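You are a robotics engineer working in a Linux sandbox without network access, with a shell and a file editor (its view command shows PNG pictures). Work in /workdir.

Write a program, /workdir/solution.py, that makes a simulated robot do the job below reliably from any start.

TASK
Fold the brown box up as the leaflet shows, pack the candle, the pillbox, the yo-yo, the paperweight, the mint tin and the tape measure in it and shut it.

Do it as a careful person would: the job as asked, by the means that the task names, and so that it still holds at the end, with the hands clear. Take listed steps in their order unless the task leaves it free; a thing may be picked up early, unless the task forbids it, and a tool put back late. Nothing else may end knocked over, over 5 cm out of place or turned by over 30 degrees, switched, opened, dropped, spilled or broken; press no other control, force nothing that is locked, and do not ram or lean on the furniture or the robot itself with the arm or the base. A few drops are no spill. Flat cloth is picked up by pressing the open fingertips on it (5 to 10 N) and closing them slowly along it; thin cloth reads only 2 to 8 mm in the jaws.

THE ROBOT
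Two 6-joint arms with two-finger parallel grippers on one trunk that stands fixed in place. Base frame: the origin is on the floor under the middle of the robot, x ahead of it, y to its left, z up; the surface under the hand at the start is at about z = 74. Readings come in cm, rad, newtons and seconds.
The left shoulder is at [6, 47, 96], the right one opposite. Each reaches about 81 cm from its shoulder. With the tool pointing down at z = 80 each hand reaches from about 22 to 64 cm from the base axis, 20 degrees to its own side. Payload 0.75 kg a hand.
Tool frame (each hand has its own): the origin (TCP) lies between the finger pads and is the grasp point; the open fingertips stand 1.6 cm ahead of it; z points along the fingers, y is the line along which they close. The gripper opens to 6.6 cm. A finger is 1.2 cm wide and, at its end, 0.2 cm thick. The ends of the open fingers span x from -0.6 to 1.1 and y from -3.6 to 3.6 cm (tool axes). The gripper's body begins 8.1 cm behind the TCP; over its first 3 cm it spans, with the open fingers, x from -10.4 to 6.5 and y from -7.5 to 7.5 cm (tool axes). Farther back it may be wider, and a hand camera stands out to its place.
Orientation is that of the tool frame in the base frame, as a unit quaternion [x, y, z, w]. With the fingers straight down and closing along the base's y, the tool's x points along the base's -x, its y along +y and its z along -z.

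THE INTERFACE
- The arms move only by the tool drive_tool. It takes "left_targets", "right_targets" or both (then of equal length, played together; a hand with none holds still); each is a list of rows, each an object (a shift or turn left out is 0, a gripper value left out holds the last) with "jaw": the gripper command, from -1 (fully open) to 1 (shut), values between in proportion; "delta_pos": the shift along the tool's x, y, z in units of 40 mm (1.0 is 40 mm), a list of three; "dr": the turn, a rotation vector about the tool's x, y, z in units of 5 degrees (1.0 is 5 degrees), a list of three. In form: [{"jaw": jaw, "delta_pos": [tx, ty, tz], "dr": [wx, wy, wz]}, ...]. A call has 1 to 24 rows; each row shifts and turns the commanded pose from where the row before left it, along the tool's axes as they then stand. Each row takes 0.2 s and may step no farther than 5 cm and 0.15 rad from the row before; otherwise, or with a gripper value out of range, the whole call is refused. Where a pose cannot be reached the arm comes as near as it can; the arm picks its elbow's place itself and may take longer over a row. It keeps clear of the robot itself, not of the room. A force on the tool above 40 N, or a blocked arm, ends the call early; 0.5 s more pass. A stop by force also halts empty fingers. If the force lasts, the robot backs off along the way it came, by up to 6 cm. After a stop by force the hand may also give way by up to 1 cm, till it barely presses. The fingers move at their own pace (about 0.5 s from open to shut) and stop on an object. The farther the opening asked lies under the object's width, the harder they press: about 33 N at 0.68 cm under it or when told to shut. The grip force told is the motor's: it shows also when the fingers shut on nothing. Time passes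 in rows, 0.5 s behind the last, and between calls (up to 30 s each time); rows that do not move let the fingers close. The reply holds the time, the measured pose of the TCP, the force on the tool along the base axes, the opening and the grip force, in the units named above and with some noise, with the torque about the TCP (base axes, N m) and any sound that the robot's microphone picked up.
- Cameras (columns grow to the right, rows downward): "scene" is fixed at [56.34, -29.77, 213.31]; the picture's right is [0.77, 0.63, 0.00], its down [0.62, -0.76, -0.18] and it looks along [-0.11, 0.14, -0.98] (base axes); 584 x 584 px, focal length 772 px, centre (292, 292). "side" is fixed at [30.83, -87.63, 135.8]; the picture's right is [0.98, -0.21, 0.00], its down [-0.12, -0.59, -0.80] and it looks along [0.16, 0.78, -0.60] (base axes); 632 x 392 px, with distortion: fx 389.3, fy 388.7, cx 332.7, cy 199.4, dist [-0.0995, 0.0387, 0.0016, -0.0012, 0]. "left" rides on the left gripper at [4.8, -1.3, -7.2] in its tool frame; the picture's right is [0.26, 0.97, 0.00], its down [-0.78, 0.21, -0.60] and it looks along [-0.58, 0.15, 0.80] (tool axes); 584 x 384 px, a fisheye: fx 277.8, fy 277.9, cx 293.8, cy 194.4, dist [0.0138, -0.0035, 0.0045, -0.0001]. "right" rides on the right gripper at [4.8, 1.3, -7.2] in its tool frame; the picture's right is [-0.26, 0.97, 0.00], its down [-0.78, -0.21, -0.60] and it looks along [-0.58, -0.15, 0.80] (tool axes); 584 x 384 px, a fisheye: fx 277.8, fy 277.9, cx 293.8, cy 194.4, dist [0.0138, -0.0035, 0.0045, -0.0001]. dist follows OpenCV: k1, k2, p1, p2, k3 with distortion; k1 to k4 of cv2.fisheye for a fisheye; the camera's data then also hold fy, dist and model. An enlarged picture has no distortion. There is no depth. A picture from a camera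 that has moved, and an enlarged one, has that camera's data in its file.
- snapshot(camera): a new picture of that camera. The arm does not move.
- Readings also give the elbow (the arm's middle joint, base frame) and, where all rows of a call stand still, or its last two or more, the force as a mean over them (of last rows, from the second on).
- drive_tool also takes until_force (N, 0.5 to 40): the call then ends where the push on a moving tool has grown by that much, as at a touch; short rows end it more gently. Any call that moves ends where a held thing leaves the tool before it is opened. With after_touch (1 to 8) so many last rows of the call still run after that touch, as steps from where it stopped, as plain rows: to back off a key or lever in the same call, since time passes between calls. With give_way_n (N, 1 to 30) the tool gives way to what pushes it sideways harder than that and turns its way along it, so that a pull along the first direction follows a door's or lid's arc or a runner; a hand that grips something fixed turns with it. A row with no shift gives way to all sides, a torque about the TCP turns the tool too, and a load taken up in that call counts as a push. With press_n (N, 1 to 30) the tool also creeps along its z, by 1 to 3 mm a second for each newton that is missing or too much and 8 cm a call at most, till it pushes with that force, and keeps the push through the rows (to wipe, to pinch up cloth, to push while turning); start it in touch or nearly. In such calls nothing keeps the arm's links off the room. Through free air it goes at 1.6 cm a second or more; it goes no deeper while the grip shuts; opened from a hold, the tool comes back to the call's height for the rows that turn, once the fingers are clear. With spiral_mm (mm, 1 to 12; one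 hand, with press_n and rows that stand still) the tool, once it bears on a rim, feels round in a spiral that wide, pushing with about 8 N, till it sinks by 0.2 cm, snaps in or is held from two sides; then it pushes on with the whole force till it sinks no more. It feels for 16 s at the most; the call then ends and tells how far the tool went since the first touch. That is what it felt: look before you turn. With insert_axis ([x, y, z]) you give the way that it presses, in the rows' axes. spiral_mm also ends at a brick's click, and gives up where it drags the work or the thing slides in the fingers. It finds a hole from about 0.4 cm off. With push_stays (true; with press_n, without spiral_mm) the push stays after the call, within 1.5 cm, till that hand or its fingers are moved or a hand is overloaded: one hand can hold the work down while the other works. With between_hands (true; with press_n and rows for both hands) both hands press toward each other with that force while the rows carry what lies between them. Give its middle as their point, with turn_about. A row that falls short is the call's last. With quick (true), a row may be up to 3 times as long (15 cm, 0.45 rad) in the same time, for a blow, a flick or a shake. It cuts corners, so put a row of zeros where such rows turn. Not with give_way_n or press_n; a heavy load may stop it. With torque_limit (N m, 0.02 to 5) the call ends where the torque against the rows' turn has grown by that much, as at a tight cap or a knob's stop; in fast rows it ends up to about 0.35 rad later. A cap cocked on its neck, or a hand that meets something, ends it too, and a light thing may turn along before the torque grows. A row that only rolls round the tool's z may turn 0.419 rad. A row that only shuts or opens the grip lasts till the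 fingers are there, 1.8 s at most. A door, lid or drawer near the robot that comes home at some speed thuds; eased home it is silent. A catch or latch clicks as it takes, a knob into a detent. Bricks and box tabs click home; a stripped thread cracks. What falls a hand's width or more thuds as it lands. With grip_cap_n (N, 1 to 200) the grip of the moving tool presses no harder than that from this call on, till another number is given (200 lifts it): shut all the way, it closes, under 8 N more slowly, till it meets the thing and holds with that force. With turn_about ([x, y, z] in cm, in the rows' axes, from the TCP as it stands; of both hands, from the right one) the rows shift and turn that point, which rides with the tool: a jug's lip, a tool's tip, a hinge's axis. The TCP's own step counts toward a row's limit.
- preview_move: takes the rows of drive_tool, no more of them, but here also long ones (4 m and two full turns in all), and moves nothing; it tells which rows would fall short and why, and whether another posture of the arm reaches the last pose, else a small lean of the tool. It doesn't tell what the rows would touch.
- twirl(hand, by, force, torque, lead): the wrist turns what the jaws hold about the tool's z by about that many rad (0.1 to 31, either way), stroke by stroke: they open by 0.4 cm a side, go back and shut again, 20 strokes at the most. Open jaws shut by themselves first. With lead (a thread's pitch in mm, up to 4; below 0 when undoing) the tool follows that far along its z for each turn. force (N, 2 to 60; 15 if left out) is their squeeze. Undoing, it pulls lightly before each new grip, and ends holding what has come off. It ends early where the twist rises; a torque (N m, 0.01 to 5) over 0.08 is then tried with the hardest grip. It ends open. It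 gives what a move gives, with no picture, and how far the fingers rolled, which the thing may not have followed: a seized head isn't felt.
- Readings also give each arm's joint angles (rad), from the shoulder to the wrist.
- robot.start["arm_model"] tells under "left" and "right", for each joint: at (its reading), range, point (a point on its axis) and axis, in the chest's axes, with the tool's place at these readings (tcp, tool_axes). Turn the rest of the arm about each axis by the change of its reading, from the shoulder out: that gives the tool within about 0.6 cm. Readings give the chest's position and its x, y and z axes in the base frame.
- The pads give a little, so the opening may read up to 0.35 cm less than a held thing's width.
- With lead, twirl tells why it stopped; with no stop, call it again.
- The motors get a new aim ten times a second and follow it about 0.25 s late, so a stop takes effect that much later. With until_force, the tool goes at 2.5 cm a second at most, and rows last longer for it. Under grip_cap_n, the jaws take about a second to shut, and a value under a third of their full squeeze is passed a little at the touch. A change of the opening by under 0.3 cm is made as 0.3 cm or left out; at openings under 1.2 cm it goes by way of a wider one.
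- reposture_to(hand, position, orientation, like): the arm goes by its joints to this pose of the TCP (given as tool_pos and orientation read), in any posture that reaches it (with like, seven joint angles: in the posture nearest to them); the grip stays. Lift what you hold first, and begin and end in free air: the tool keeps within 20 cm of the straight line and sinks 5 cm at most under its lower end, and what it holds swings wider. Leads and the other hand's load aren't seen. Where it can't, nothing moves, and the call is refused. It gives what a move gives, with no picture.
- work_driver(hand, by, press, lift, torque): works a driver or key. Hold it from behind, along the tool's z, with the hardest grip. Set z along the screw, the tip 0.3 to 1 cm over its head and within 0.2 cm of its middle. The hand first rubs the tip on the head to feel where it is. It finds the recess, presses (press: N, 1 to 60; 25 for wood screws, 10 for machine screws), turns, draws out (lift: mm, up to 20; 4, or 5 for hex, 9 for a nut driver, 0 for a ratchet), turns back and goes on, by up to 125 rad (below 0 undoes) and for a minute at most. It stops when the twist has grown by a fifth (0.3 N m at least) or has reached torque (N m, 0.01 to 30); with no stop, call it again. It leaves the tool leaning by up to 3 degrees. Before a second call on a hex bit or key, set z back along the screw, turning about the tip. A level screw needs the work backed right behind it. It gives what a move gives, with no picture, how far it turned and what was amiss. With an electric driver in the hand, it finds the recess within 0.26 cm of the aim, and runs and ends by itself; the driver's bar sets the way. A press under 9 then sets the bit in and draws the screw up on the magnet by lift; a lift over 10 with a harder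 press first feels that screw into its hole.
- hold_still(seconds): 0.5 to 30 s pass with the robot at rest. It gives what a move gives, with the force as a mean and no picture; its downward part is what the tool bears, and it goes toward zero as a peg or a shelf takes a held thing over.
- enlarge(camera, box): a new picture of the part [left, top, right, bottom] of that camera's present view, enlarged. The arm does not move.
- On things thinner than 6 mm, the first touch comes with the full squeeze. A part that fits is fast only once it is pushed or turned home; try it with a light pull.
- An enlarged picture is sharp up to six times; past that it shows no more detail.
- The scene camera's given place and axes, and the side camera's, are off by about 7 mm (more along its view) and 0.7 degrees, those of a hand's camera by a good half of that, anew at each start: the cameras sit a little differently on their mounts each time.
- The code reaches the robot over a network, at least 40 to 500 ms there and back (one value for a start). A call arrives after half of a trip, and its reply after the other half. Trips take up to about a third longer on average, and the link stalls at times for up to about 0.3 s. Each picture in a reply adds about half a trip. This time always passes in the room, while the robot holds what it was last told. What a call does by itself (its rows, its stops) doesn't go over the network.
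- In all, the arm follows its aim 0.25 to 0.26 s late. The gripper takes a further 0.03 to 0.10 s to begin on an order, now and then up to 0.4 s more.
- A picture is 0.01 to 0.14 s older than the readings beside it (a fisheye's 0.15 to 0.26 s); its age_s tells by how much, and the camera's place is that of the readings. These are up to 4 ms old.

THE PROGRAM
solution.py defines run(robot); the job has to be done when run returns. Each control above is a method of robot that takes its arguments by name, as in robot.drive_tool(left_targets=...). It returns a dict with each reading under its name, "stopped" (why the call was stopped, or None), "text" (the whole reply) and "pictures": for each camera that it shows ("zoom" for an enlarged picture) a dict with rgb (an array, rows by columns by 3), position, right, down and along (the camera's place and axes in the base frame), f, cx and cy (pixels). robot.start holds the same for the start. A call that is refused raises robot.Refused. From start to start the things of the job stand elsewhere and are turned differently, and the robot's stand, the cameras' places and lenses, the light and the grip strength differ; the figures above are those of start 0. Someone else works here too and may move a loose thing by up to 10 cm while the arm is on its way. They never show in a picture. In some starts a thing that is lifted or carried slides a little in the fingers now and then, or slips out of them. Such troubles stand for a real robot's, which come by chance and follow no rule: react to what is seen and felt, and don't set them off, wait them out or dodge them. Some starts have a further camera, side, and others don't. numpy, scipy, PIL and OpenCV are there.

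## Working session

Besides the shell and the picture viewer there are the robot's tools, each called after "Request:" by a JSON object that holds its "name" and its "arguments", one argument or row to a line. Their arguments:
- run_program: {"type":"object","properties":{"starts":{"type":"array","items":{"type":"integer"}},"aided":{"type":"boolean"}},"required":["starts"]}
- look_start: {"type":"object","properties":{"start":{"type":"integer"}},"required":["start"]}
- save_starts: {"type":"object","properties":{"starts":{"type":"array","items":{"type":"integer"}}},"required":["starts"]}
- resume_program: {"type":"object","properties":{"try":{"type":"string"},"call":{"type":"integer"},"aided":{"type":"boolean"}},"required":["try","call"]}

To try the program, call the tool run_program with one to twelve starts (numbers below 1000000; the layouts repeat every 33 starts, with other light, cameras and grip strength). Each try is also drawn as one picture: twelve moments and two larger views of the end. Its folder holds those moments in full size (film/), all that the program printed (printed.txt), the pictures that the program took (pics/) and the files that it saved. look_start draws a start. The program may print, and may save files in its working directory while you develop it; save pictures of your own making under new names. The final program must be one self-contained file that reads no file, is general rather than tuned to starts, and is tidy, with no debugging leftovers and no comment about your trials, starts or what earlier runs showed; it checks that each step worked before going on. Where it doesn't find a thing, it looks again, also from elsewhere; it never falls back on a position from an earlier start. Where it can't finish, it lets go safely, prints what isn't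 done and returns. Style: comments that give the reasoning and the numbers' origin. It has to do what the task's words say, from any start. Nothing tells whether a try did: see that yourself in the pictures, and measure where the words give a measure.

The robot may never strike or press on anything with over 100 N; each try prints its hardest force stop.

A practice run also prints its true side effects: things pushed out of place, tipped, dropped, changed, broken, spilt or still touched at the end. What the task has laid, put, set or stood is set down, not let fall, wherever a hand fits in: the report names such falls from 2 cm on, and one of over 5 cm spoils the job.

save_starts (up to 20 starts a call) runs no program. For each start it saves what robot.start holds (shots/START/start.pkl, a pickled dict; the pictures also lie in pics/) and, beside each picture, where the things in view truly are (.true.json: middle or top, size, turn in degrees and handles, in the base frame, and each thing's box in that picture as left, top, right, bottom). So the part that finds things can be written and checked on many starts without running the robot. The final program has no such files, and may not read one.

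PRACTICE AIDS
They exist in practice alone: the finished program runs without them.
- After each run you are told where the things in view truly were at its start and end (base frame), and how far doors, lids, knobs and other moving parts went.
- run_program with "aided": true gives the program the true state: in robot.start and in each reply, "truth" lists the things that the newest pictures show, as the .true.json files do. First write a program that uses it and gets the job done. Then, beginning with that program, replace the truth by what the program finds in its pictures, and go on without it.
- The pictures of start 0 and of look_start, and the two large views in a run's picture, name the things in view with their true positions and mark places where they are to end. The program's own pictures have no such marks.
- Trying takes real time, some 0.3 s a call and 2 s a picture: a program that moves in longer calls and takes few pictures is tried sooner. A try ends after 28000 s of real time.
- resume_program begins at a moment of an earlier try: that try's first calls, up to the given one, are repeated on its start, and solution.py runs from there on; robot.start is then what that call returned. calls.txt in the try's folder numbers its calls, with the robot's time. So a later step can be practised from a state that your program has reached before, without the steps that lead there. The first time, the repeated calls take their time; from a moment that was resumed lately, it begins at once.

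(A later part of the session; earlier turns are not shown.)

```bash
cd /workdir; cat s/c_box.py s/d_cam.py s/f_room.py
```

```text
# ----------------------------------------------------------------------------------------------- box model
# Box frame: origin under the middle of the floor, Y toward the front wall, X toward the "far" side (the box
# is worked with its front to the robot's left). Outlines are measured on the flat blank.

CARD = 0.3                          # thickness; every hinge lies in the middle of it
HALF_WIDTH, HALF_DEPTH = 10.15, 8.65
WALL, ROLL_TOP, INNER_WALL, BACK_WALL, LID = 4.51, 0.67, 4.29, 4.57, 16.28     # hinge to hinge or edge
RIM = 4.8                           # height of the rolled front wall
ENDS = {"far": 1, "near": -1}


class Panel(NamedTuple):
    parent: Optional[str]
    hinge: np.ndarray       # middle of the crease, on the flat blank
    out: np.ndarray         # direction from the crease to the free edge, on the flat blank
    outline: list           # counter-clockwise


def mirrored(points):
    return [(-x, y) for x, y in points[::-1]]


def blank_panels():
    def panel(parent, x, y, out, outline):
        return Panel(parent, vec(x, y, CARD / 2), out, outline)

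    def across(parent, y, out, half):
        return panel(parent, 0, y, out, half + mirrored(half))

    panels = {
        "floor": across(None, 0, Y, [(10.15, -8.65), (10.15, 8.65)]),
        "front wall": across("floor", 8.65, Y, [(10.2, 8.65), (10.33, 9.25), (10.33, 13.16)]),
        "wall top": across("front wall", 13.16, Y, [(9.92, 13.16), (9.92, 13.83)]),
        "inner wall": across("wall top", 13.83, Y, [(9.92, 13.83), (9.62, 18.12), (7.37, 18.12), (7.18, 18.43),
                                                    (4.08, 18.43), (3.88, 18.12)]),
        "back wall": across("floor", -8.65, -Y, [(10.19, -13.22), (10.19, -8.65)]),
        "lid": across("back wall", -13.22, -Y, [(9.66, -29.5), (9.66, -13.22)]),
        "tuck": across("lid", -29.5, -Y, [(8.08, -33.24), (9.28, -29.5)]),
    }
    for end, s in ENDS.items():
        flip = list if s > 0 else mirrored
        side = f"{end} side"
        panels[side] = panel("floor", 10.15 * s, 0, s * X, flip([(10.15, -8.3), (14.7, -8.3), (14.7, 8.3),
                                                                 (10.15, 8.3)]))
        panels[f"{end} front ear"] = panel(side, 12.5 * s, 8.3, Y, flip([
            (10.52, 8.3), (14.51, 8.3), (14.51, 12.2), (13.52, 14.17), (10.52, 14.17)]))
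        panels[f"{end} back ear"] = panel(side, 12.5 * s, -8.3, -Y, flip([
            (10.52, -8.3), (10.52, -13.63), (13.52, -13.63), (14.51, -11.62), (14.51, -8.3)]))
        panels[f"{end} wing"] = panel("lid", 9.66 * s, -22.5, s * X, flip([
            (9.66, -13.8), (9.66, -28.95), (13.45, -27.45), (13.45, -17.93), (12.47, -16.05), (11.52, -14.78),
            (10.61, -14.08)]))
    return panels


PANELS = blank_panels()
NAMES = list(PANELS)
HINGES = NAMES[1:]
CELL, CORNER = 0.04, vec(-16, -35)      # grain and origin of the blank's raster


def blank_raster():
    """Which panel each point of the flat blank belongs to; -1 beside it."""
    raster = np.full((1400, 800), -1, np.int16)
    for k, panel in enumerate(PANELS.values()):
        corners = ((np.array(panel.outline) - CORNER) / CELL - 0.5) * 16
        cv2.fillPoly(raster, [np.round(corners).astype(np.int32)], k, shift=4)
    return raster


RASTER = blank_raster()


def panel_under(xy):
    cells = np.clip((xy - CORNER) / CELL, 0, [799, 1399]).astype(int)
    return RASTER[cells[..., 1], cells[..., 0]]


def edge_samples(spacing=0.45):
    """Points along all cut edges and creases: panel, place, outward normal and whether it is a crease."""
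    samples = []
    for k, panel in enumerate(PANELS.values()):
        corners = np.array(panel.outline, float)
        for a, b in zip(corners, np.roll(corners, -1, 0)):
            length = np.linalg.norm(b - a)
            count, normal = int((length - 0.3) / spacing), vec(b[1] - a[1], a[0] - b[0]) / length
            for share in (np.arange(count) + 0.5) / max(count, 1):
                place = a + (b - a) * (0.15 + share * (length - 0.3)) / length
                beyond = panel_under(place + 0.08 * normal)
                if beyond < 0 or NAMES[beyond] == panel.parent:
                    samples.append((k, (*place, CARD / 2), (*normal, 0), beyond >= 0))
    return [np.array(column) for column in zip(*samples)]


EDGE_PANEL, EDGE_PLACE, EDGE_NORMAL, EDGE_IS_CREASE = edge_samples()


class Box:
    """Where the box stands and how far each crease is folded."""

    def __init__(self, origin, yaw, angles=None):
        self.origin, self.yaw = vec(*origin), float(yaw)
        self.angles = dict(angles or dict.fromkeys(HINGES, 0.0))

    def moved(self, origin, yaw):
        return Box(origin, yaw, self.angles)

    def folded(self, angles):
        return Box(self.origin, self.yaw, {**self.angles, **angles})

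    @property
    def R(self):
        return turn(UP, self.yaw)

    def point(self, local):
        return self.origin + local @ self.R.T

    def local(self, point):
        return (point - self.origin) @ self.R

    def world(self, pose):
        return Pose(self.point(pose.p), self.R @ pose.R, pose.opening)

    def frames(self):
        """For each panel the rotation and shift that take the flat blank's points to the base frame."""
        frames = {"floor": (self.R, self.origin)}
        for name in HINGES:
            panel = PANELS[name]
            R, t = frames[panel.parent]
            fold = turn(np.cross(panel.out, UP), self.angles[name])
            frames[name] = (R @ fold, t + R @ (panel.hinge - fold @ panel.hinge))
        return [np.array(column) for column in zip(*(frames[name] for name in NAMES))]

    def edges(self):
        R, t = self.frames()
        return np.einsum("nij,nj->ni", R[EDGE_PANEL], EDGE_PLACE) + t[EDGE_PANEL]

    def cast(self, eye, rays, panels=None):
        """How far each ray goes till it meets card, and the panel that it meets (-1: none)."""
        depth, met = np.full(rays.shape[:-1], np.inf), np.full(rays.shape[:-1], -1)
        for k, (R, t) in enumerate(zip(*self.frames())):
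            if panels is not None and k not in panels:
                continue
            start, along = (eye - t) @ R, rays @ R
            for face in (0.0, CARD):
                reach = (face - start[2]) / (along[..., 2] + 1e-12)
                hit = (reach > 0) & (reach < depth) & (panel_under(start[:2] + reach[..., None] * along[..., :2]) == k)
                depth[hit], met[hit] = reach[hit], k
        return depth, met

    def front_profile(self):
        """Joints of the front wall's strip as (y, z) from its hinge, and the direction of each piece."""
        slopes = np.cumsum([self.angles[name] for name in ("front wall", "wall top", "inner wall")])
        pieces = np.c_[cos(slopes), sin(slopes)] * vec(WALL, ROLL_TOP, INNER_WALL)[:, None]
        return np.cumsum(pieces, 0), slopes


# ------------------------------------------------------------------------------------------------- cameras

class Camera:
    """A picture with the lens and the pose of the camera that took it."""

    def __init__(self, picture):
        self.image = np.asarray(picture["rgb"], np.float32)
        self.p = vec(*picture["position"])
        u, _, v = np.linalg.svd(np.c_[picture["right"], picture["down"], picture["along"]])
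        self.R = u @ v
        self.focal = vec(picture["f"], picture.get("fy", picture["f"]))
        self.centre = vec(picture["cx"], picture["cy"]) - 0.5       # pixel centres lie at whole numbers
        self.fisheye = picture.get("model") == "fisheye"
        self.dist = vec(*picture.get("dist", [0] * 5))
        self.size = vec(*self.image.shape[1::-1])

    def widening(self, angle):
        return 1 + np.polyval(self.dist[3::-1], angle ** 2) * angle ** 2

    def project(self, points):
        v = (points - self.p) @ self.R
        if self.fisheye:
            off_axis = np.hypot(v[..., :1], v[..., 1:2]) + 1e-9
            angle = np.arctan2(off_axis, v[..., 2:])
            return v[..., :2] / off_axis * angle * self.widening(angle) * self.focal + self.centre
        return v[..., :2] / np.maximum(v[..., 2:], 1e-3) * self.focal + self.centre

    def rays(self, pixels):
        v = (pixels - self.centre) / self.focal
        if not self.fisheye:
            return unit(np.concatenate([v, np.ones_like(v[..., :1])], -1)) @ self.R.T
        angle = radius = np.linalg.norm(v, axis=-1, keepdims=True) + 1e-9
        for _ in range(4):
            angle = radius / self.widening(angle)
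        return np.concatenate([v / radius * np.sin(angle), np.cos(angle)], -1) @ self.R.T

    def shows(self, pixels, border=3):
        return ((pixels > border) & (pixels < self.size - 1 - border)).all(-1)

    def frame_round(self, points, spare=12):
        """The square part of the picture that holds these points."""
        pixels = self.project(points)
        low, high = pixels.min(0) - spare, pixels.max(0) + spare
        half = min(max((high - low).max(), self.size[0] / 6), self.size.min()) / 2
        middle = np.clip((low + high) / 2, half, self.size - half)
        return np.r_[middle - half, middle + half]


def sample(image, pixels, outside=0.0):
    """Bilinear samples at an array of pixel places of two or more dimensions."""
    return cv2.remap(image, pixels[..., 0].astype(np.float32), pixels[..., 1].astype(np.float32),
                     cv2.INTER_LINEAR, borderMode=cv2.BORDER_CONSTANT, borderValue=(outside,) * 3)


def blur(image, sigma):
    return cv2.GaussianBlur(image, (0, 0), sigma)


def disc(radius):
    return cv2.getStructuringElement(cv2.MORPH_ELLIPSE, (2 * radius + 1,) * 2)


def morph(mask, operation, radius):
    return cv2.morphologyEx(mask.astype(np.uint8), operation, disc(radius)) > 0


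def warmth(image):
    """Red against blue, free of brightness: about 0.6 on card, 0 on the table and the robot, below on blue."""
    return np.log((image[..., 0] + 8) / (image[..., 2] + 8))


def lightness(image):
    return np.log(image.mean(-1) + 8)


class Grid:
    """A level raster in the base frame; its rows run along y and its columns along x."""

    def __init__(self, low, high, cell):
        self.low, self.cell = vec(*low), cell
        self.xy = np.stack(np.meshgrid(*(np.arange(a, b, cell) for a, b in zip(low, high))), -1)

    def points(self, z):
        return np.concatenate([self.xy, np.full_like(self.xy[..., :1], z)], -1)

    def cells(self, points):
        return (points[..., :2] - self.low) / self.cell

    def look_up(self, values, points):
        cells = np.clip(np.round(self.cells(points)), 0, vec(*self.xy.shape[1::-1]) - 1).astype(int)
        return values[cells[..., 1], cells[..., 0]]

    def view(self, camera, z):
        """The picture as seen from straight above, true for whatever lies at height z."""
        points = self.points(z)
        pixels = camera.project(points)
        pixels_per_cell = self.cell * camera.focal[0] / np.linalg.norm(points.mean((0, 1)) - camera.p)
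        return sample(blur(camera.image, max(0.4 * pixels_per_cell, 0.5)), pixels)

    def distance_to(self, mask):
        """Signed distance in cm, negative inside the mask."""
        def outside(k):
            return cv2.distanceTransform((~k).astype(np.uint8), cv2.DIST_L2, 5)

        return np.clip((outside(mask) - outside(~mask)) * self.cell, -50, 50)


# ------------------------------------------------------------------------------------------ the table's map

CARD_WARMTH = 0.46      # how much warmer card is than the grey table, under any light
BOARD_TOP, THING_TOP, BASKET_TOP = 0.9, 3.6, 10.0       # heights over the table


def neutral_of(view):
    """Warmth and lightness of the table, the commonest bright and colourless surface in a view."""
    warm, light = warmth(view), lightness(view)
    plain = (abs(warm) < 0.25) & (light > np.percentile(light, 55))
    counts, edges = np.histogram(warm[plain], 25, (-0.25, 0.25))
    neutral = edges[counts.argmax()] + 0.01
    return neutral, np.median(light[plain & (abs(warm - neutral) < 0.03)])


def find_box(camera, box, turns):
    """Slide the box's silhouette over the card-coloured parts of the table, turned by each of `turns`."""
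    grid = Grid((0, -90), (90, 45), 0.5)
    view = grid.view(camera, TABLE)
    neutral, table_light = neutral_of(view)
    card = np.clip((warmth(view) - neutral) / CARD_WARMTH * 2 - 1, -1, 1)
    card[(card < 0) & (lightness(view) < table_light - 0.55)] = 0       # the robot hides what lies there
    patch = Grid(box.origin[:2] - 40, box.origin[:2] + 40.1, grid.cell)
    shape = box.cast(camera.p, unit(patch.points(TABLE) - camera.p))[1] >= 0
    rim = morph(shape, cv2.MORPH_DILATE, 4) & ~shape
    # The rim weighs as much as the shape, so a stretch of wooden floor scores nothing.
    template = (shape / shape.sum() - rim / rim.sum()).astype(np.float32)
    best = (-np.inf,)
    for angle in turns:
        turned = cv2.warpAffine(template, cv2.getRotationMatrix2D((80, 80), -float(angle), 1), (161, 161))
        score = cv2.filter2D(card, -1, turned, borderType=cv2.BORDER_CONSTANT)
        cell = np.unravel_index(score.argmax(), score.shape)
        best = max(best, (score[cell], *grid.xy[cell], angle))
    score, x, y, angle = best
    return box.moved((x, y, TABLE), (box.yaw + angle + 180) % 360 - 180), score


class Room:
    """Where the table ends and how high the things on it stand."""
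    LEVELS = vec(0, 1.6, 4.2, 7, 10.6, 15, 20)

    def __init__(self, cameras, blank):
        """The pictures differ in where the arms stand; the brightest of them shows each spot."""
        grid = self.grid = Grid((5, -85), (90, 65), 0.4)
        views = np.array([grid.view(camera, TABLE) for camera in cameras])
        brightest = np.array([blur(lightness(view), 2) for view in views]).argmax(0)
        view = np.take_along_axis(views, brightest[None, ..., None], 0)[0]
        neutral, table_light = neutral_of(view)
        warm, light = blur(warmth(view), 1) - neutral, lightness(view)
        under_blank = morph(panel_under(blank.local(grid.points(TABLE))[..., :2]) >= 0, cv2.MORPH_DILATE, 4)
        hidden = morph((light < table_light - 0.65) & (warm > -0.2), cv2.MORPH_DILATE, 2)

        # The table is the smooth, grey stretch that the blank lies on.
        smooth = np.hypot(*np.gradient(blur(light, 1))) < 0.028
        grey = morph(smooth & (abs(warm) < 0.06) & ~hidden, cv2.MORPH_OPEN, 2)
        labels = cv2.connectedComponents((grey | under_blank).astype(np.uint8))[1]
        table = grey & (labels == np.median(labels[under_blank]))
        top = self.hull(table)
        self.support = grid.distance_to(~morph(top, cv2.MORPH_DILATE, 1))

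        blue = self.largest(morph(warm < -0.25, cv2.MORPH_OPEN, 1))
        corners = cv2.boxPoints(cv2.minAreaRect(cv2.findNonZero(blue.astype(np.uint8))))
        board = cv2.fillPoly(np.zeros(blue.shape, np.uint8), [np.round(corners).astype(np.int32)], 1) > 0
        self.off_board = grid.distance_to(board)

        # Beyond the table's near edge there is only floor; anything else that is not table stands on it.
        standing = ~(morph(table, cv2.MORPH_DILATE, 1) | under_blank | hidden | (self.off_board < 1.5))
        standing = morph(standing & np.maximum.accumulate(self.support > 1, axis=1), cv2.MORPH_OPEN, 3)
        self.height = np.select([standing, self.off_board < -1.8, board], [BASKET_TOP, THING_TOP, BOARD_TOP], 0)
        self.mark_leaflet(standing, morph(warm > 0.2, cv2.MORPH_OPEN, 2))
        self.clear = np.array([grid.distance_to(self.height > max(level - 0.6, 0)) for level in self.LEVELS])

    @staticmethod
    def hull(mask):
        corners = cv2.convexHull(cv2.findNonZero(mask.astype(np.uint8)))
        return cv2.fillPoly(np.zeros(mask.shape, np.uint8), [corners], 1) > 0

    @staticmethod
    def largest(mask):
        _, labels, stats, _ = cv2.connectedComponentsWithStats(mask.astype(np.uint8))
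        if len(stats) < 2:
            raise Unfinished("the board is not in view")
        return labels == 1 + stats[1:, cv2.CC_STAT_AREA].argmax()

    def mark_leaflet(self, standing, brown):
        """The leaflet, known by its many brown drawings, leans back: it rises by 1.3 cm a cm at most."""
        count, labels = cv2.connectedComponents(standing.astype(np.uint8))
        for k in range(1, count):
            part = labels == k
            if cv2.connectedComponents((part & brown).astype(np.uint8))[0] > 4:
                self.height[part] = (1 + 1.3 * self.grid.cell * np.cumsum(part, axis=1))[part]

    def clearance(self, points):
        """Level distance from each point to the nearest thing that stands as high."""
        level = np.clip(np.searchsorted(self.LEVELS, points[..., 2] - TABLE, "right") - 1, 0, None)
        cells = np.clip(np.round(self.grid.cells(points)), 0, vec(*self.height.shape[::-1]) - 1).astype(int)
        return self.clear[level, cells[..., 1], cells[..., 0]]

    def ease(self, hand, p, R):
        return np.minimum(ease(hand, p, R), self.clearance(outline_of(p, R)).min(-1) - 0.8)


class Need(NamedTuple):
    """What a step asks of one arm: any one of the ways, each a few key poses in the box frame."""
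    hand: str
    ways: dict


class Places:
    """Many places for the box, judged all at once."""

    def __init__(self, room, origins, yaws):
        self.room, self.origins, self.yaws = room, origins, yaws
        self.R = turn(UP, yaws)

    def points(self, local):
        return self.origins[:, None] + local @ np.swapaxes(self.R, 1, 2)

    def only(self, chosen):
        return Places(self.room, self.origins[chosen], self.yaws[chosen])

    def footing(self, box):
        """Room round the box; its floor and side walls have to lie on the table."""
        clear = self.room.clearance(self.points(box.local(box.edges()[::4]))).min(1) - 0.6
        reach = HALF_WIDTH + (4.2 if box.angles["near side"] < 50 else 0)
        feet = [(-reach, 0, 0)] + [(-9, y, 0) for y in (-8, 8)] + [(-7, -26, 0)]
        return np.minimum(clear, self.room.grid.look_up(self.room.support, self.points(np.array(feet))).min(1))

    def ease(self, hand, poses):
        p = self.points(np.array([pose.p for pose in poses]))
        return self.room.ease(hand, p, self.R[:, None] @ np.array([pose.R for pose in poses])).min(1)

    def suit(self, needs):
        worst = np.full(len(self.yaws), 9.0)
        for need in needs:
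            worst = np.minimum(worst, np.max([self.ease(need.hand, poses) for poses in need.ways.values()], 0))
        return worst


def place_of(room, box):
    return Places(room, box.origin[None], vec(box.yaw))


def best_way(room, box, need):
    """The first way that has room enough, or else the roomiest."""
    here = place_of(room, box)
    return max(need.ways, key=lambda way: min(here.ease(need.hand, need.ways[way])[0], 0.5))


def better_place(room, box, needs, later, mover):
    """Where to move the box for `needs`, with an eye on `later`; None if it is as well off where it is."""
    here = place_of(room, box)
    now = here.suit(needs)[0]
    if now >= 0:
        return None
    x, y, yaw = (k.ravel() for k in np.meshgrid(np.arange(26, 50.0), np.arange(-38, -4.0), np.arange(-60, 36, 4.0)))
    places = Places(room, np.c_[x, y, np.full_like(x, TABLE)], yaw)
    least = min(here.footing(box)[0], 0.3) - 0.3
    for share in (1, 0.75, 0.5, 0.25):      # the way there has to be as free as the place itself
        on_the_way = Places(room, box.origin + (places.origins - box.origin) * share,
                            box.yaw + (places.yaws - box.yaw) * share)
        places = places.only(on_the_way.footing(box) >= least)
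        if not len(places.yaws):
            return None
    suit = np.minimum(places.suit(needs + [mover]), places.footing(box) + 1)
    trip = np.linalg.norm(places.origins - box.origin, axis=1) + abs(places.yaws - box.yaw) / 4
    best = np.argmax(np.minimum(suit, 1.5) + 0.3 * np.clip(places.suit(later), -4, 1) - 0.02 * trip)
    return box.moved(places.origins[best], places.yaws[best]) if suit[best] > now + 0.3 else None
```

```bash
cd /workdir; cat w/x.py w/p1.py w/p2.py
```

```text
UP=V(0,0,1); rad=np.radians; TIP=1.77
def load(robot,path):
    b=Rob(robot,pickle.load(open('/workdir/runs/'+path,'rb'))); b.cams=pickle.load(open('/workdir/shots/0/start.pkl','rb'))['pictures']; return b
def relocate(b,h,tag=''):
    cam=Cam(b.pic(h,tag=tag)); pos0,R0=b.campose(h,b.q(h),cam.pos,cam.R,b.off[h],b.mount[h])
    t=b.truebox(); Rt=rz(t[3])
    pos,R,n,med,C=fit_flat(cam,Rt.T@(pos0-t[:3]),Rt.T@R0)
    p,Q=b.pose(h); tip=p+Q[:,2]*1.6; tv=pos+R@R0.T@(tip-pos0); M=R0@R.T; yaw=np.arctan2(M[1,0]-M[0,1],M[0,0]+M[1,1])
    b.box=np.r_[tip-rz(yaw)@tv,yaw]; b.tb=b.B(t[:3]); print('reloc',n,round(med,2),b.box[:3]-t[:3],np.degrees(yaw).round(1))
def retrue(b):
    b.box=b.truebox()+V(-.22,-.07,0,0); b.tb=b.B(b.truebox()[:3])
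def jw(w): return float(np.clip(1-2*w/6.6,-1,1))
def ppose(b,I,o,phi,w,sg,jaw=None):
    phi=rad(phi); u=o*np.cos(phi)+UP*np.sin(phi); z=o*np.sin(phi)-UP*np.cos(phi)
    return b.W(I+u*w/2-z*TIP,tool(z,sg*u))+(() if jaw is None else (jw(jaw),))
def inner_tip(b,h,sg):
    p,R=b.pose(h); return b.B(p+R@V(0,-sg*b.r[h+'_width']/2,TIP))
def sweep(b,h,I,o,sg,a0,a1,w0,w1,jaw=None,turn=5,**kw):
    n=int(max(abs(a1-a0)/turn,abs(w1-w0)/.5,1)+.99)
    return b.play({h:[ppose(b,I,o,a0+(a1-a0)*k/n,w0+(w1-w0)*k/n,sg,w0+(w1-w0)*k/n if jaw is None else jaw) for k in range(1,n+1)]},**kw)
def brief(b,h,sg,tag):
    t=b.truth['brown box']; print(tag,'tip',inner_tip(b,h,sg),'Fz',b.r[h+'_ft_force'][2],'w',b.r[h+'_width'],b.r[h+'_finger_force'],b.angles(),b.B(V(*t['centre']))[:2])
def gpose(b,C,o,th,r,sg,shift=0,jaw=None):
    t=rad(th); e=o*np.cos(t)+UP*np.sin(t); u=o*np.sin(t)-UP*np.cos(t)
    return b.W(C+e*(r+TIP)-u*shift,tool(-e,sg*u))+(() if jaw is None else (jw(jaw),))
def groll(b,h,C,o,r,sg,a0,a1,turn=5,**kw):
    n=int(abs(a1-a0)/turn+.99) or 1
    return b.play({h:[gpose(b,C,o,a0+(a1-a0)*k/n,r,sg) for k in range(1,n+1)]},**kw)
def drag(b,h,at,new,N=12):
    b.jaw[h]=-1; pose=lambda z:b.W(V(*at,z+TIP),DOWN)
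    b.jmove({h:pose(3)}); b.move({h:pose(.3)},step=1); b.press(h,N); b.box=new.copy(); b.move({h:pose(.3)},step=1,turn=.04); b.tell('dragged',h); b.press(h,0); b.move({h:pose(3)})
def tips(b,h,sg):
    p,R=b.pose(h); w=b.r[h+'_width']; return [b.B(p+R@V(0,k*sg*w/2,TIP)) for k in(-1,1)]
def tt(b,h,sg,o,C,tag):
    i,e=tips(b,h,sg); t=b.B(b.truebox()[:3])-b.tb
    return f"{tag} in({(i-C)@o:.2f},{i[2]:.2f}) out({(e-C)@o:.2f},{e[2]:.2f}) box{t@o:.1f} F{b.r[h+'_ft_force'][2]:.0f} f{b.r[h+'_finger_force']}"
def opose(b,E,o,phi,w,sg,jaw=None):
    return ppose(b,E-(o*np.cos(rad(phi))+UP*np.sin(rad(phi)))*w,o,phi,w,sg,jaw)
def ang(b,name): return b.truth.get('brown box '+name,{}).get('now')
import builtins
_log=open('out.txt','w')
def print(*a): builtins.print(*a,file=_log,flush=True)
deg=np.degrees
FL={'side+':('left side',V(10.15,0,.15),V(1,0,0),4.55),'side-':('right side',V(-10.15,0,.15),V(-1,0,0),4.55),
    'wing+':('left lid wing',V(9.66,-22.5,.15),V(1,0,0),3.79),'wing-':('right lid wing',V(-9.66,-22.5,.15),V(-1,0,0),3.79),
    'tuck':('lid flap',V(0,-29.5,.15),V(0,-1,0),3.74),'inner':('inner wall',V(0,13.5,.15),V(0,1,0),4.62),'front':('front wall',V(0,8.65,.15),V(0,1,0),4.6)}
LEAN=rad(6)
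def follow(L,i,h,th):
    t=rad(th); x=L*np.cos(t)+.15*np.sin(t)+i; z=L*np.sin(t)-.15*np.cos(t)-.15
    d=np.sqrt(max(x*x+z*z-(h*np.cos(LEAN))**2,.01)); return deg(np.arctan2(z,x)-np.arctan2(h*np.cos(LEAN),d)),d-h*np.sin(LEAN)
def path_ok(h,poses,q4=.25):
    for P,R,*_ in poses:
        q=ik(h,P,R)
        if q is None or q[4]<q4 or (q<LIM[:,0]+.05).any() or (q>LIM[:,1]-.05).any() or q[2]<.35: return False
    return True
def fresh(b): b.pic('scene'); retrue(b)
def total(b,k):
    if k=='inner': return ang(b,'inner wall')+ang(b,'wall top')
    return ang(b,FL[k][0])
def up(b,h,z=9):
    p,R=b.goal[h]; b.move({h:(V(p[0],p[1],max(p[2],74+z)),R)})
def first(b,h,k,sg,inset=1.,cap=10,N=26,top=45,turn=8,quick=False):
    name,C,o,L=FL[k]; w=min(L+inset+1.1,6.6); b.jaw[h]=jw(w); E=C+o*(L+.45)-UP*.15
    b.jmove({h:opose(b,E+UP*6,o,-6,w,sg)},grip_cap_n=200); fresh(b)
    b.move({h:opose(b,E+UP*.6,o,-6,w,sg)}); b.settle([h])
    b.move({h:opose(b,E-UP*.1,o,-6,w,sg)},step=.4)
    a0=-deg(.3/w)-.5; b.push[h]=-UP*5; b.move({h:opose(b,E,o,a0,w,sg)}); bb=b.bear(h,N)
    b.grip(h,0,grip_cap_n=cap); t0=tt(b,h,sg,o,C,bb); w1=b.r[h+'_width']
    I=E-o*(w1+w)/2+UP*.3; i=(C-I)@o
    while not path_ok(h,[ppose(b,I,o,top,w1,sg)]): top-=3
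    n=int(np.ceil((top-a0)/turn)); A=np.linspace(a0,top,n+1)[1:]
    ok=b.play({h:[ppose(b,I+UP*.2*np.sin(rad(max(a,0))),o,a,w1,sg,0) for a in A]},**({'quick':True} if quick else {}))
    t1=tt(b,h,sg,o,C,f'roll{top}'); m=total(b,k)
    b.press(h,0); b.play({h:[ppose(b,I+UP*.3,o,top+(10-top)*j/4,w1+(6.6-w1)*j/4,sg,w1+(6.6-w1)*j/4) for j in range(1,5)]}); up(b,h); fresh(b)
    print(k,'first',t0,'|',t1,'ok',ok,'max',m,'rest',total(b,k))
def contact(L,i,th,phi):
    t=rad(th); a=rad(phi); u=V(np.cos(a),np.sin(a)); n=V(-u[1],u[0]); e=V(np.cos(t),np.sin(t)); A=V(.15*e[1]+i,-.15*e[0]-.15); E=A+L*e
    w=E@u-max(E@n,0)*np.tan(LEAN)
    if A@n<0 and e@n>1e-3: w=max(w if E@n>0 else 0,(A-e*(A@n)/(e@n))@u)
    return w,E@n
def lean(b,pose,t,I):
    P,R,*j=pose; c=b.W(I); Q=rotv(R[:,1]*rad(t)); return (c+Q@(P-c),Q@R,*j)
def pinch(b,h,k,sg,cap=10,N=26,top=48,imax=3.9,th0=None,end=170,hold=False):
    name,C,o,L=FL[k]; fresh(b); th0=total(b,k) if th0 is None else th0; reach=L*np.cos(rad(th0))+.15*np.sin(rad(th0))
    i=min(imax,6.6-.5-reach); I=C-o*i+UP*.15; b.jaw[h]=-1
    for tl in (0,10,-10,18,-18):
        pp=lambda a,w,j=None,z=0:lean(b,ppose(b,I+UP*(z+.15*np.sin(rad(a))+.6*abs(np.sin(rad(tl)))),o,a,w,sg,j),tl*sg,I)
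        if path_ok(h,[pp(a,w) for w in (1,5) for a in np.linspace(0,top,8)]): break
    hh=min(contact(L,i,th0,0)[1],2.2)/np.cos(LEAN); plan=[]; a=0
    for th in np.linspace(th0,end,int((end-th0)/5)+2):
        a=min(top,max(a,follow(L,i,hh,min(th,125))[0])); w=contact(L,i,th,a)[0]
        if w<.5 or a==top and th-a<42 and th<95: break
        plan.append((th,a,w))
    a0,w0=plan[0][1:]
    b.jmove({h:pp(a0,6.6,z=6)},grip_cap_n=200)
    b.move({h:pp(a0,6.6,z=.5)}); b.settle([h],.12,2)
    b.push[h]=-UP*5; b.move({h:pp(a0,6.6)}); bb=b.bear(h,N)
    b.play({h:[pp(a0,w,w-.8*j/3) for j,w in enumerate(np.linspace(6.6,w0,4)) if j]},grip_cap_n=cap); out=[tt(b,h,sg,o,C,f'{bb} grip{total(b,k):.0f}')]
    for j in range(1,len(plan),6):
        ok=b.play({h:[pp(a,w,max(w-(.8 if th<100 else .3),0)) for th,a,w in plan[j:j+6]]},grip_cap_n=cap if plan[j][0]<100 else 20); th,al,w=plan[j:j+6][-1]
        out.append(f'{th:.0f}/{total(b,k):.0f} a{al:.0f} w{w:.1f}/{b.r[h+"_width"]} f{b.r[h+"_finger_force"]}')
        if not ok or b.r[h+'_width']>w+.4: break
    out.append(tt(b,h,sg,o,C,'end')); m=total(b,k); w=b.r[h+'_width']
    if not hold:
        b.press(h,0); b.play({h:[pp(al+(15-al)*j/8,w+(6.6-w)*j/8,w+(6.6-w)*j/8,.2) for j in range(1,9)]}); up(b,h); fresh(b)
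    print(k,f'i{i:.1f} tl{tl}',' | '.join(out),'max',m,'rest',total(b,k))
def home(b,h,new=V(41,-17,74,0),at=(0,0),force=False):
    fresh(b)
    if not force and np.linalg.norm(b.box[:2]-new[:2])<1.5: return
    new=new.copy(); new[3]=b.box[3]; b.jaw[h]=-1; pose=lambda z:b.W(V(*at,z+TIP),DOWN)
    b.jmove({h:pose(8)}); b.move({h:pose(.3)},step=1.5); b.bear(h,22); b.box=new; b.move({h:pose(.3)},step=1,turn=.04); b.press(h,0); up(b,h); fresh(b); print('home',b.box)
def marked(b,name): b.mark(name)

def run(robot):
    try: main(robot)
    except Exception:
        import traceback; print(traceback.format_exc()[-700:])
EAR={(1,1):'left front ear',(-1,1):'right front ear',(1,-1):'left back ear',(-1,-1):'right back ear'}
def allowed(b,h,poses):
    p,R=b.cmd[h]; rows=[]
    for P,Q,*_ in poses:
        q=ik(h,P,Q); P,Q=fk(h,q-b.off[h]); rows.append({'delta_pos':list(R.T@(P-p)/4),'dr':list(logm(R.T@Q)/rad(5))}); p,R=P,Q
    r=b.robot.preview_move(**{h+'_targets':rows}); b.ncall+=1; return r['text']
def ear(b,h,sx,sy,N=21,P=(-2.5,2.2),L0=24):
    name=EAR[sx,sy]; fresh(b); sn='left side' if sx>0 else 'right side'; ts=ang(b,sn)
    C=V(10.15*sx,8.3*sy,.3); A=V(0,sy,0); Bv=V(-sx,0,0); I=C+A*P[0]+Bv*P[1]
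    key=np.array([(-38,6,6.6,1),(-20,5,6.3,1),(0,4,5.3,.75),(18,4,3.9,.33),(33,4,2.5,0),(40,4,1.0,0)])
    plan=np.array([np.interp(np.linspace(0,5,21),np.arange(6),k) for k in key.T]).T
    def pp(j,sg,d=UP*0,w=None):
        az,ro,w0,tl=plan[j]; tl=tl*Ln; w=w or w0; J=I+d+UP*.5*np.sin(rad(tl)); return lean(b,ppose(b,J,A*np.cos(rad(az))+Bv*np.sin(rad(az)),ro,w,sg,w),tl*sg*sx*sy,J)
    best=None
    for Ln in range(L0,-1,-4):
        for sg in (1,-1):
            ps=[pp(j,sg) for j in range(21)]
            if path_ok(h,ps):
                q5=np.array([ik(h,*p[:2])[5] for p in ps]); c=abs(q5).max()+5*(abs(np.diff(q5)).max()>1)
                if best is None or c<best[0]: best=c,sg
        if best: break
    sg=best[1]; out=A*.3-Bv*1.1
    print('zdir',b.Rb().T@pp(0,sg)[1][:,2],'xdir',b.Rb().T@pp(0,sg)[1][:,0])
    b.jaw[h]=-1; b.jmove({h:pp(0,sg,out+UP*7)[:2]},grip_cap_n=200); b.move({h:pp(0,sg,out+UP*.6)[:2]}); b.move({h:pp(0,sg,UP*.5)[:2]},step=.6); b.settle([h],.15,2)
    b.push[h]=-UP*5; b.move({h:pp(0,sg)[:2]}); L=[b.bear(h,N)]
    for j in range(1,21,4):
        ok=b.play({h:[pp(k,sg) for k in range(j,j+4)]},grip_cap_n=8); t=b.truebox()
        L.append(f"{ang(b,name):.0f} s{ang(b,sn):.0f} w{plan[j+3,2]:.1f}/{b.r[h+'_width']} f{b.r[h+'_finger_force']} F{b.r[h+'_ft_force'][2]:.0f} box{b.B(t[:3])[:2].round(1)}{deg(t[3]-b.box[3]):.0f}")
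        if not ok or b.r[h+'_width']>plan[j+3,2]+.5: break
    b.play({h:[pp(j+3-m,sg,w=min(6.6,plan[j+3,2]+m*1.)) for m in range(1,5)]}); b.press(h,0); up(b,h); fresh(b)
    print(name,'sg',sg,'lean',Ln,' | '.join(L),'rest',ang(b,name),'side',ts,ang(b,sn))
def carry(b,h,new,sx=1):
    fresh(b); ts=ang(b,'left side' if sx>0 else 'right side'); C=V(10.15*sx,0,.15); o=V(sx,0,0); sg=-sx
    G=C+(o*np.cos(rad(ts))+UP*np.sin(rad(ts)))*2.5; R=tool(-UP,sg*o); pose=lambda z:b.W(G+UP*(TIP+z),R)
    b.jaw[h]=jw(3.5); b.jmove({h:pose(5)},grip_cap_n=200); b.move({h:pose(0)}); b.grip(h,0); b.box=new.copy(); b.move({h:pose(0)},step=1,turn=.04); b.settle([h],.15,2); b.grip(h,3.5); up(b,h); fresh(b); print('carry',b.box)
def profile(a):
    t=np.radians(np.cumsum(a)); return np.cumsum(np.r_[[[0,0]],np.c_[np.cos(t),np.sin(t)]*V(4.51,.67,4.29)[:,None]],0),t
def wall_up(b,h,sg=1,N=22,cap=10,top=48,x=0):
    fresh(b); a0=chain3(b); C=V(x,8.65,.15); o=V(0,1,0)
    def geo(al,phi,i):
        p,t=profile([al,a0[1],a0[2]]); n=np.c_[np.sin(t),-np.cos(t)]*.15; pts=np.r_[p[1:]+n,p[1:3]+n[1:]]+[i,-.15]
        u=V(np.cos(rad(phi)),np.sin(rad(phi))); hh=pts@V(-u[1],u[0]); w=pts@u-hh*np.tan(LEAN); k=np.argmax(np.where(hh>0,w,-9)); return w[k],hh[k]
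    i=min(3,6.6-.45-geo(a0[0],0,0)[0]); I=C-o*i+UP*.15; b.jaw[h]=-1
    h0=min(profile(a0)[0][1,1]+.2,2.2); plan=[]; a=0
    for th in np.linspace(a0[0],92,int((92-a0[0])/5)+2):
        a=min(top,max(a,follow(4.9,i,h0,th)[0]+3)) if plan else 0; w=geo(th,a,i)[0]
        if a==top and th-a<38: break
        plan.append((th,a,w))
    pp=lambda a,w,j=None,z=0:ppose(b,I+UP*(z+.15*np.sin(rad(a))),o,a,w,sg,j)
    b.jmove({h:pp(0,6.6,z=9)},grip_cap_n=200); b.move({h:pp(0,6.6,z=.5)}); b.settle([h],.12,2)
    b.push[h]=-UP*5; b.move({h:pp(0,6.6)}); out=[b.bear(h,N)]
    b.play({h:[pp(0,w,w-.8*j/3) for j,w in enumerate(np.linspace(6.6,plan[0][2],4)) if j]},grip_cap_n=cap)
    for j in range(1,len(plan),5):
        ok=b.play({h:[pp(a,w,w-.8) for th,a,w in plan[j:j+5]]}); th,al,w=plan[j:j+5][-1]
        out.append(f'{th:.0f}/{chain3(b).round()} a{al:.0f} w{w:.1f}/{b.r[h+"_width"]} f{b.r[h+"_finger_force"]}')
        if not ok: break
    b.zoom('side',b.W(V(0,8,3)),20,'w'); w=b.r[h+'_width']
    b.play({h:[pp(al+(10-al)*j/8,w+(6.6-w)*min(j/3,1),w+(6.6-w)*min(j/3,1)) for j in range(1,9)]}); b.press(h,0); up(b,h,12); fresh(b)
    print(f'wall i{i:.1f}',' | '.join(out),'rest',chain3(b),b.angles())
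def chain3(b): return np.array([ang(b,n) for n in('front wall','wall top','inner wall')])


def easy(h,pose,c,q1=1.16):
    P,R,*j=pose; d=unit(V(*(P-V(6,-47*SG[h],0))[:2],0)); ax=np.cross(d,UP)
    for t in range(0,50):
        Q=rotv(ax*rad(t)); q=ik(h,c+Q@(P-c),Q@R)
        if q is not None and q[2]>.5 and q[1]<q1: break
    return (c+Q@(P-c),Q@R,*j)
def pin(b,at,F=24,tilt=20):
    h='right'; z=V(0,np.sin(rad(tilt)),-np.cos(rad(tilt))); R=tool(z,V(1,0,0)); p=lambda dz:b.W(V(*at,dz)-z*TIP,R)
    b.jaw[h]=jw(4); b.jmove({h:p(8)},grip_cap_n=200); b.move({h:p(.3)},step=1.5); print('pin',R[:,0],b.bear(h,F))
def st(b,tag,C,k):
    t=b.truebox(); a=b.angles(); h='left'
    print(tag,(tips(b,h,1)[k]-C)[1:].round(1),chain3(b).round(),'ears',a.get('-front ear'),a.get('+front ear'),'sides',a.get('-side'),a.get('+side'),'box',b.B(t[:3])[:2].round(1),round(deg(t[3]-b.box[3])),'w',b.r[h+'_width'],b.r[h+'_finger_force'],'tilt',round(deg(np.arccos(-b.pose(h)[1][2,2]))),b.r[h+'_ft_force'])
def stroke1(b,x=0):
    h='left'; C=V(x,8.65,.15); o=V(0,1,0); p,t=profile(chain3(b)); w=5.5
    L=lambda y,z,phi:easy(h,opose(b,C+V(0,y,z),o,phi,w,1),b.W(C+V(0,y,z)))
    b.jaw[h]=jw(w); y0=p[3,0]+.7; b.jmove({h:L(y0+3,9,-35)}); b.move({h:L(y0+1.5,2.5,-40)}); b.move({h:L(y0,.5,-40)}); b.settle([h]); st(b,'at',C,1)
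    path=[(8.2,.5,-40),(7.9,1.6,-40)]+[(7.8*np.cos(rad(t)),7.8*np.sin(rad(t)),-40+(t-22)*.33) for t in range(22,107,14)]
    for k,(y,z,phi) in enumerate(path):
        b.move({h:L(y,z,phi)},step=.7); st(b,f'{y:.1f},{z:.1f}',C,1)
        if k in(3,8): b.pic('scene',[200,170,380,350],'f')
    b.move({h:L(3,7.8,-25)}); b.move({h:L(6,7.5,-25)}); b.move({h:L(8,12,-15)}); st(b,'rest',C,1)
def hold_side(b,sx=-1,y=-4,new=None):
    h='right'; ts=ang(b,'left side' if sx>0 else 'right side'); C=V(10.15*sx,y,.15); o=V(sx,0,0)
    R=tool(-UP,V(1,0,0)); pose=lambda z,t=ts:b.W(C+(o*np.cos(rad(t))+UP*np.sin(rad(t)))*1.8+UP*(TIP+z),R)
    b.jaw[h]=jw(3.5); b.jmove({h:pose(5)},grip_cap_n=200); b.move({h:pose(0)}); b.settle([h],.15,2); b.grip(h,0)
    if new is not None: b.box=new.copy()
    b.move({h:pose(0,90)},step=1,turn=.04); b.settle([h],.15,2); b.press(h,4); fresh(b); print('hold',b.box,b.angles())
def stroke2(b,x=-2):
    h='left'; C=V(x,8.65,.15); o=V(0,1,0); p,t=profile(chain3(b))
    L=lambda y,z,w:easy(h,ppose(b,C+V(0,y,z),o,0,w,1),b.W(C+V(0,y,z)))
    y0=p[3,0]+1.6; z0=p[3,1]-1.2; b.jaw[h]=jw(4); b.jmove({h:L(y0,z0+5,4)}); b.move({h:L(y0,z0,4)}); b.settle([h],.2,2); st(b,'at',C,0)
    path=[(3.5,6.7,4,0),(1.5,7.3,4,0),(-.5,7.4,4,0),(-2,7.1,4.3,0),(-3.1,6.1,4.8,0),(-3.5,4.8,5.2,0),(-3.5,3.4,5.2,0),(-3.1,2.4,4.4,0),(-2.9,2.2,3.4,0),(-2.5,1.8,2.8,0),(-2.4,.9,2.7,0),(-2.4,0,2.7,0),(-1.9,0,1.9,0),(-1.4,0,1.1,0),(-.8,0,.3,0)]
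    for k,(y,z,w,se) in enumerate(path):
        b.push[h]=V(0,-1.5,0) if k<3 else V(0,-1,-3) if k<5 else V(0,0,-3)
        b.jaw[h]=jw(w); b.move({h:L(y,z,max(w,.97))},step=.6)
        if k==8: b.push['right']=V(0,0,0); b.grip('right',4)
        st(b,f'{y:.1f},{z:.1f}',C,0)
        if k in(11,): b.pic(h,tag='s')
    b.push[h]=V(0,0,0); b.grip(h,0); st(b,'grip',C,0); b.grip(h,3.5); st(b,'open',C,0); up(b,h,9); st(b,'up',C,0); fresh(b); b.mark('rolled'); b.pic(h,tag='s')
    b.jaw[h]=1; b.move({h:L(-.5,6,0)}); b.settle([h],.1,2); b.move({h:L(-.5,4.8,0)},step=.5)
    for F in(18,24,30): print(b.bear(h,F)); st(b,'pressed',C,0)
    b.press(h,0); up(b,h,10); st(b,'up',C,0); b.grip('right',3.5); up(b,'right',10)
    b.pic('scene',[200,170,380,350],'f'); b.mark('seated')
```

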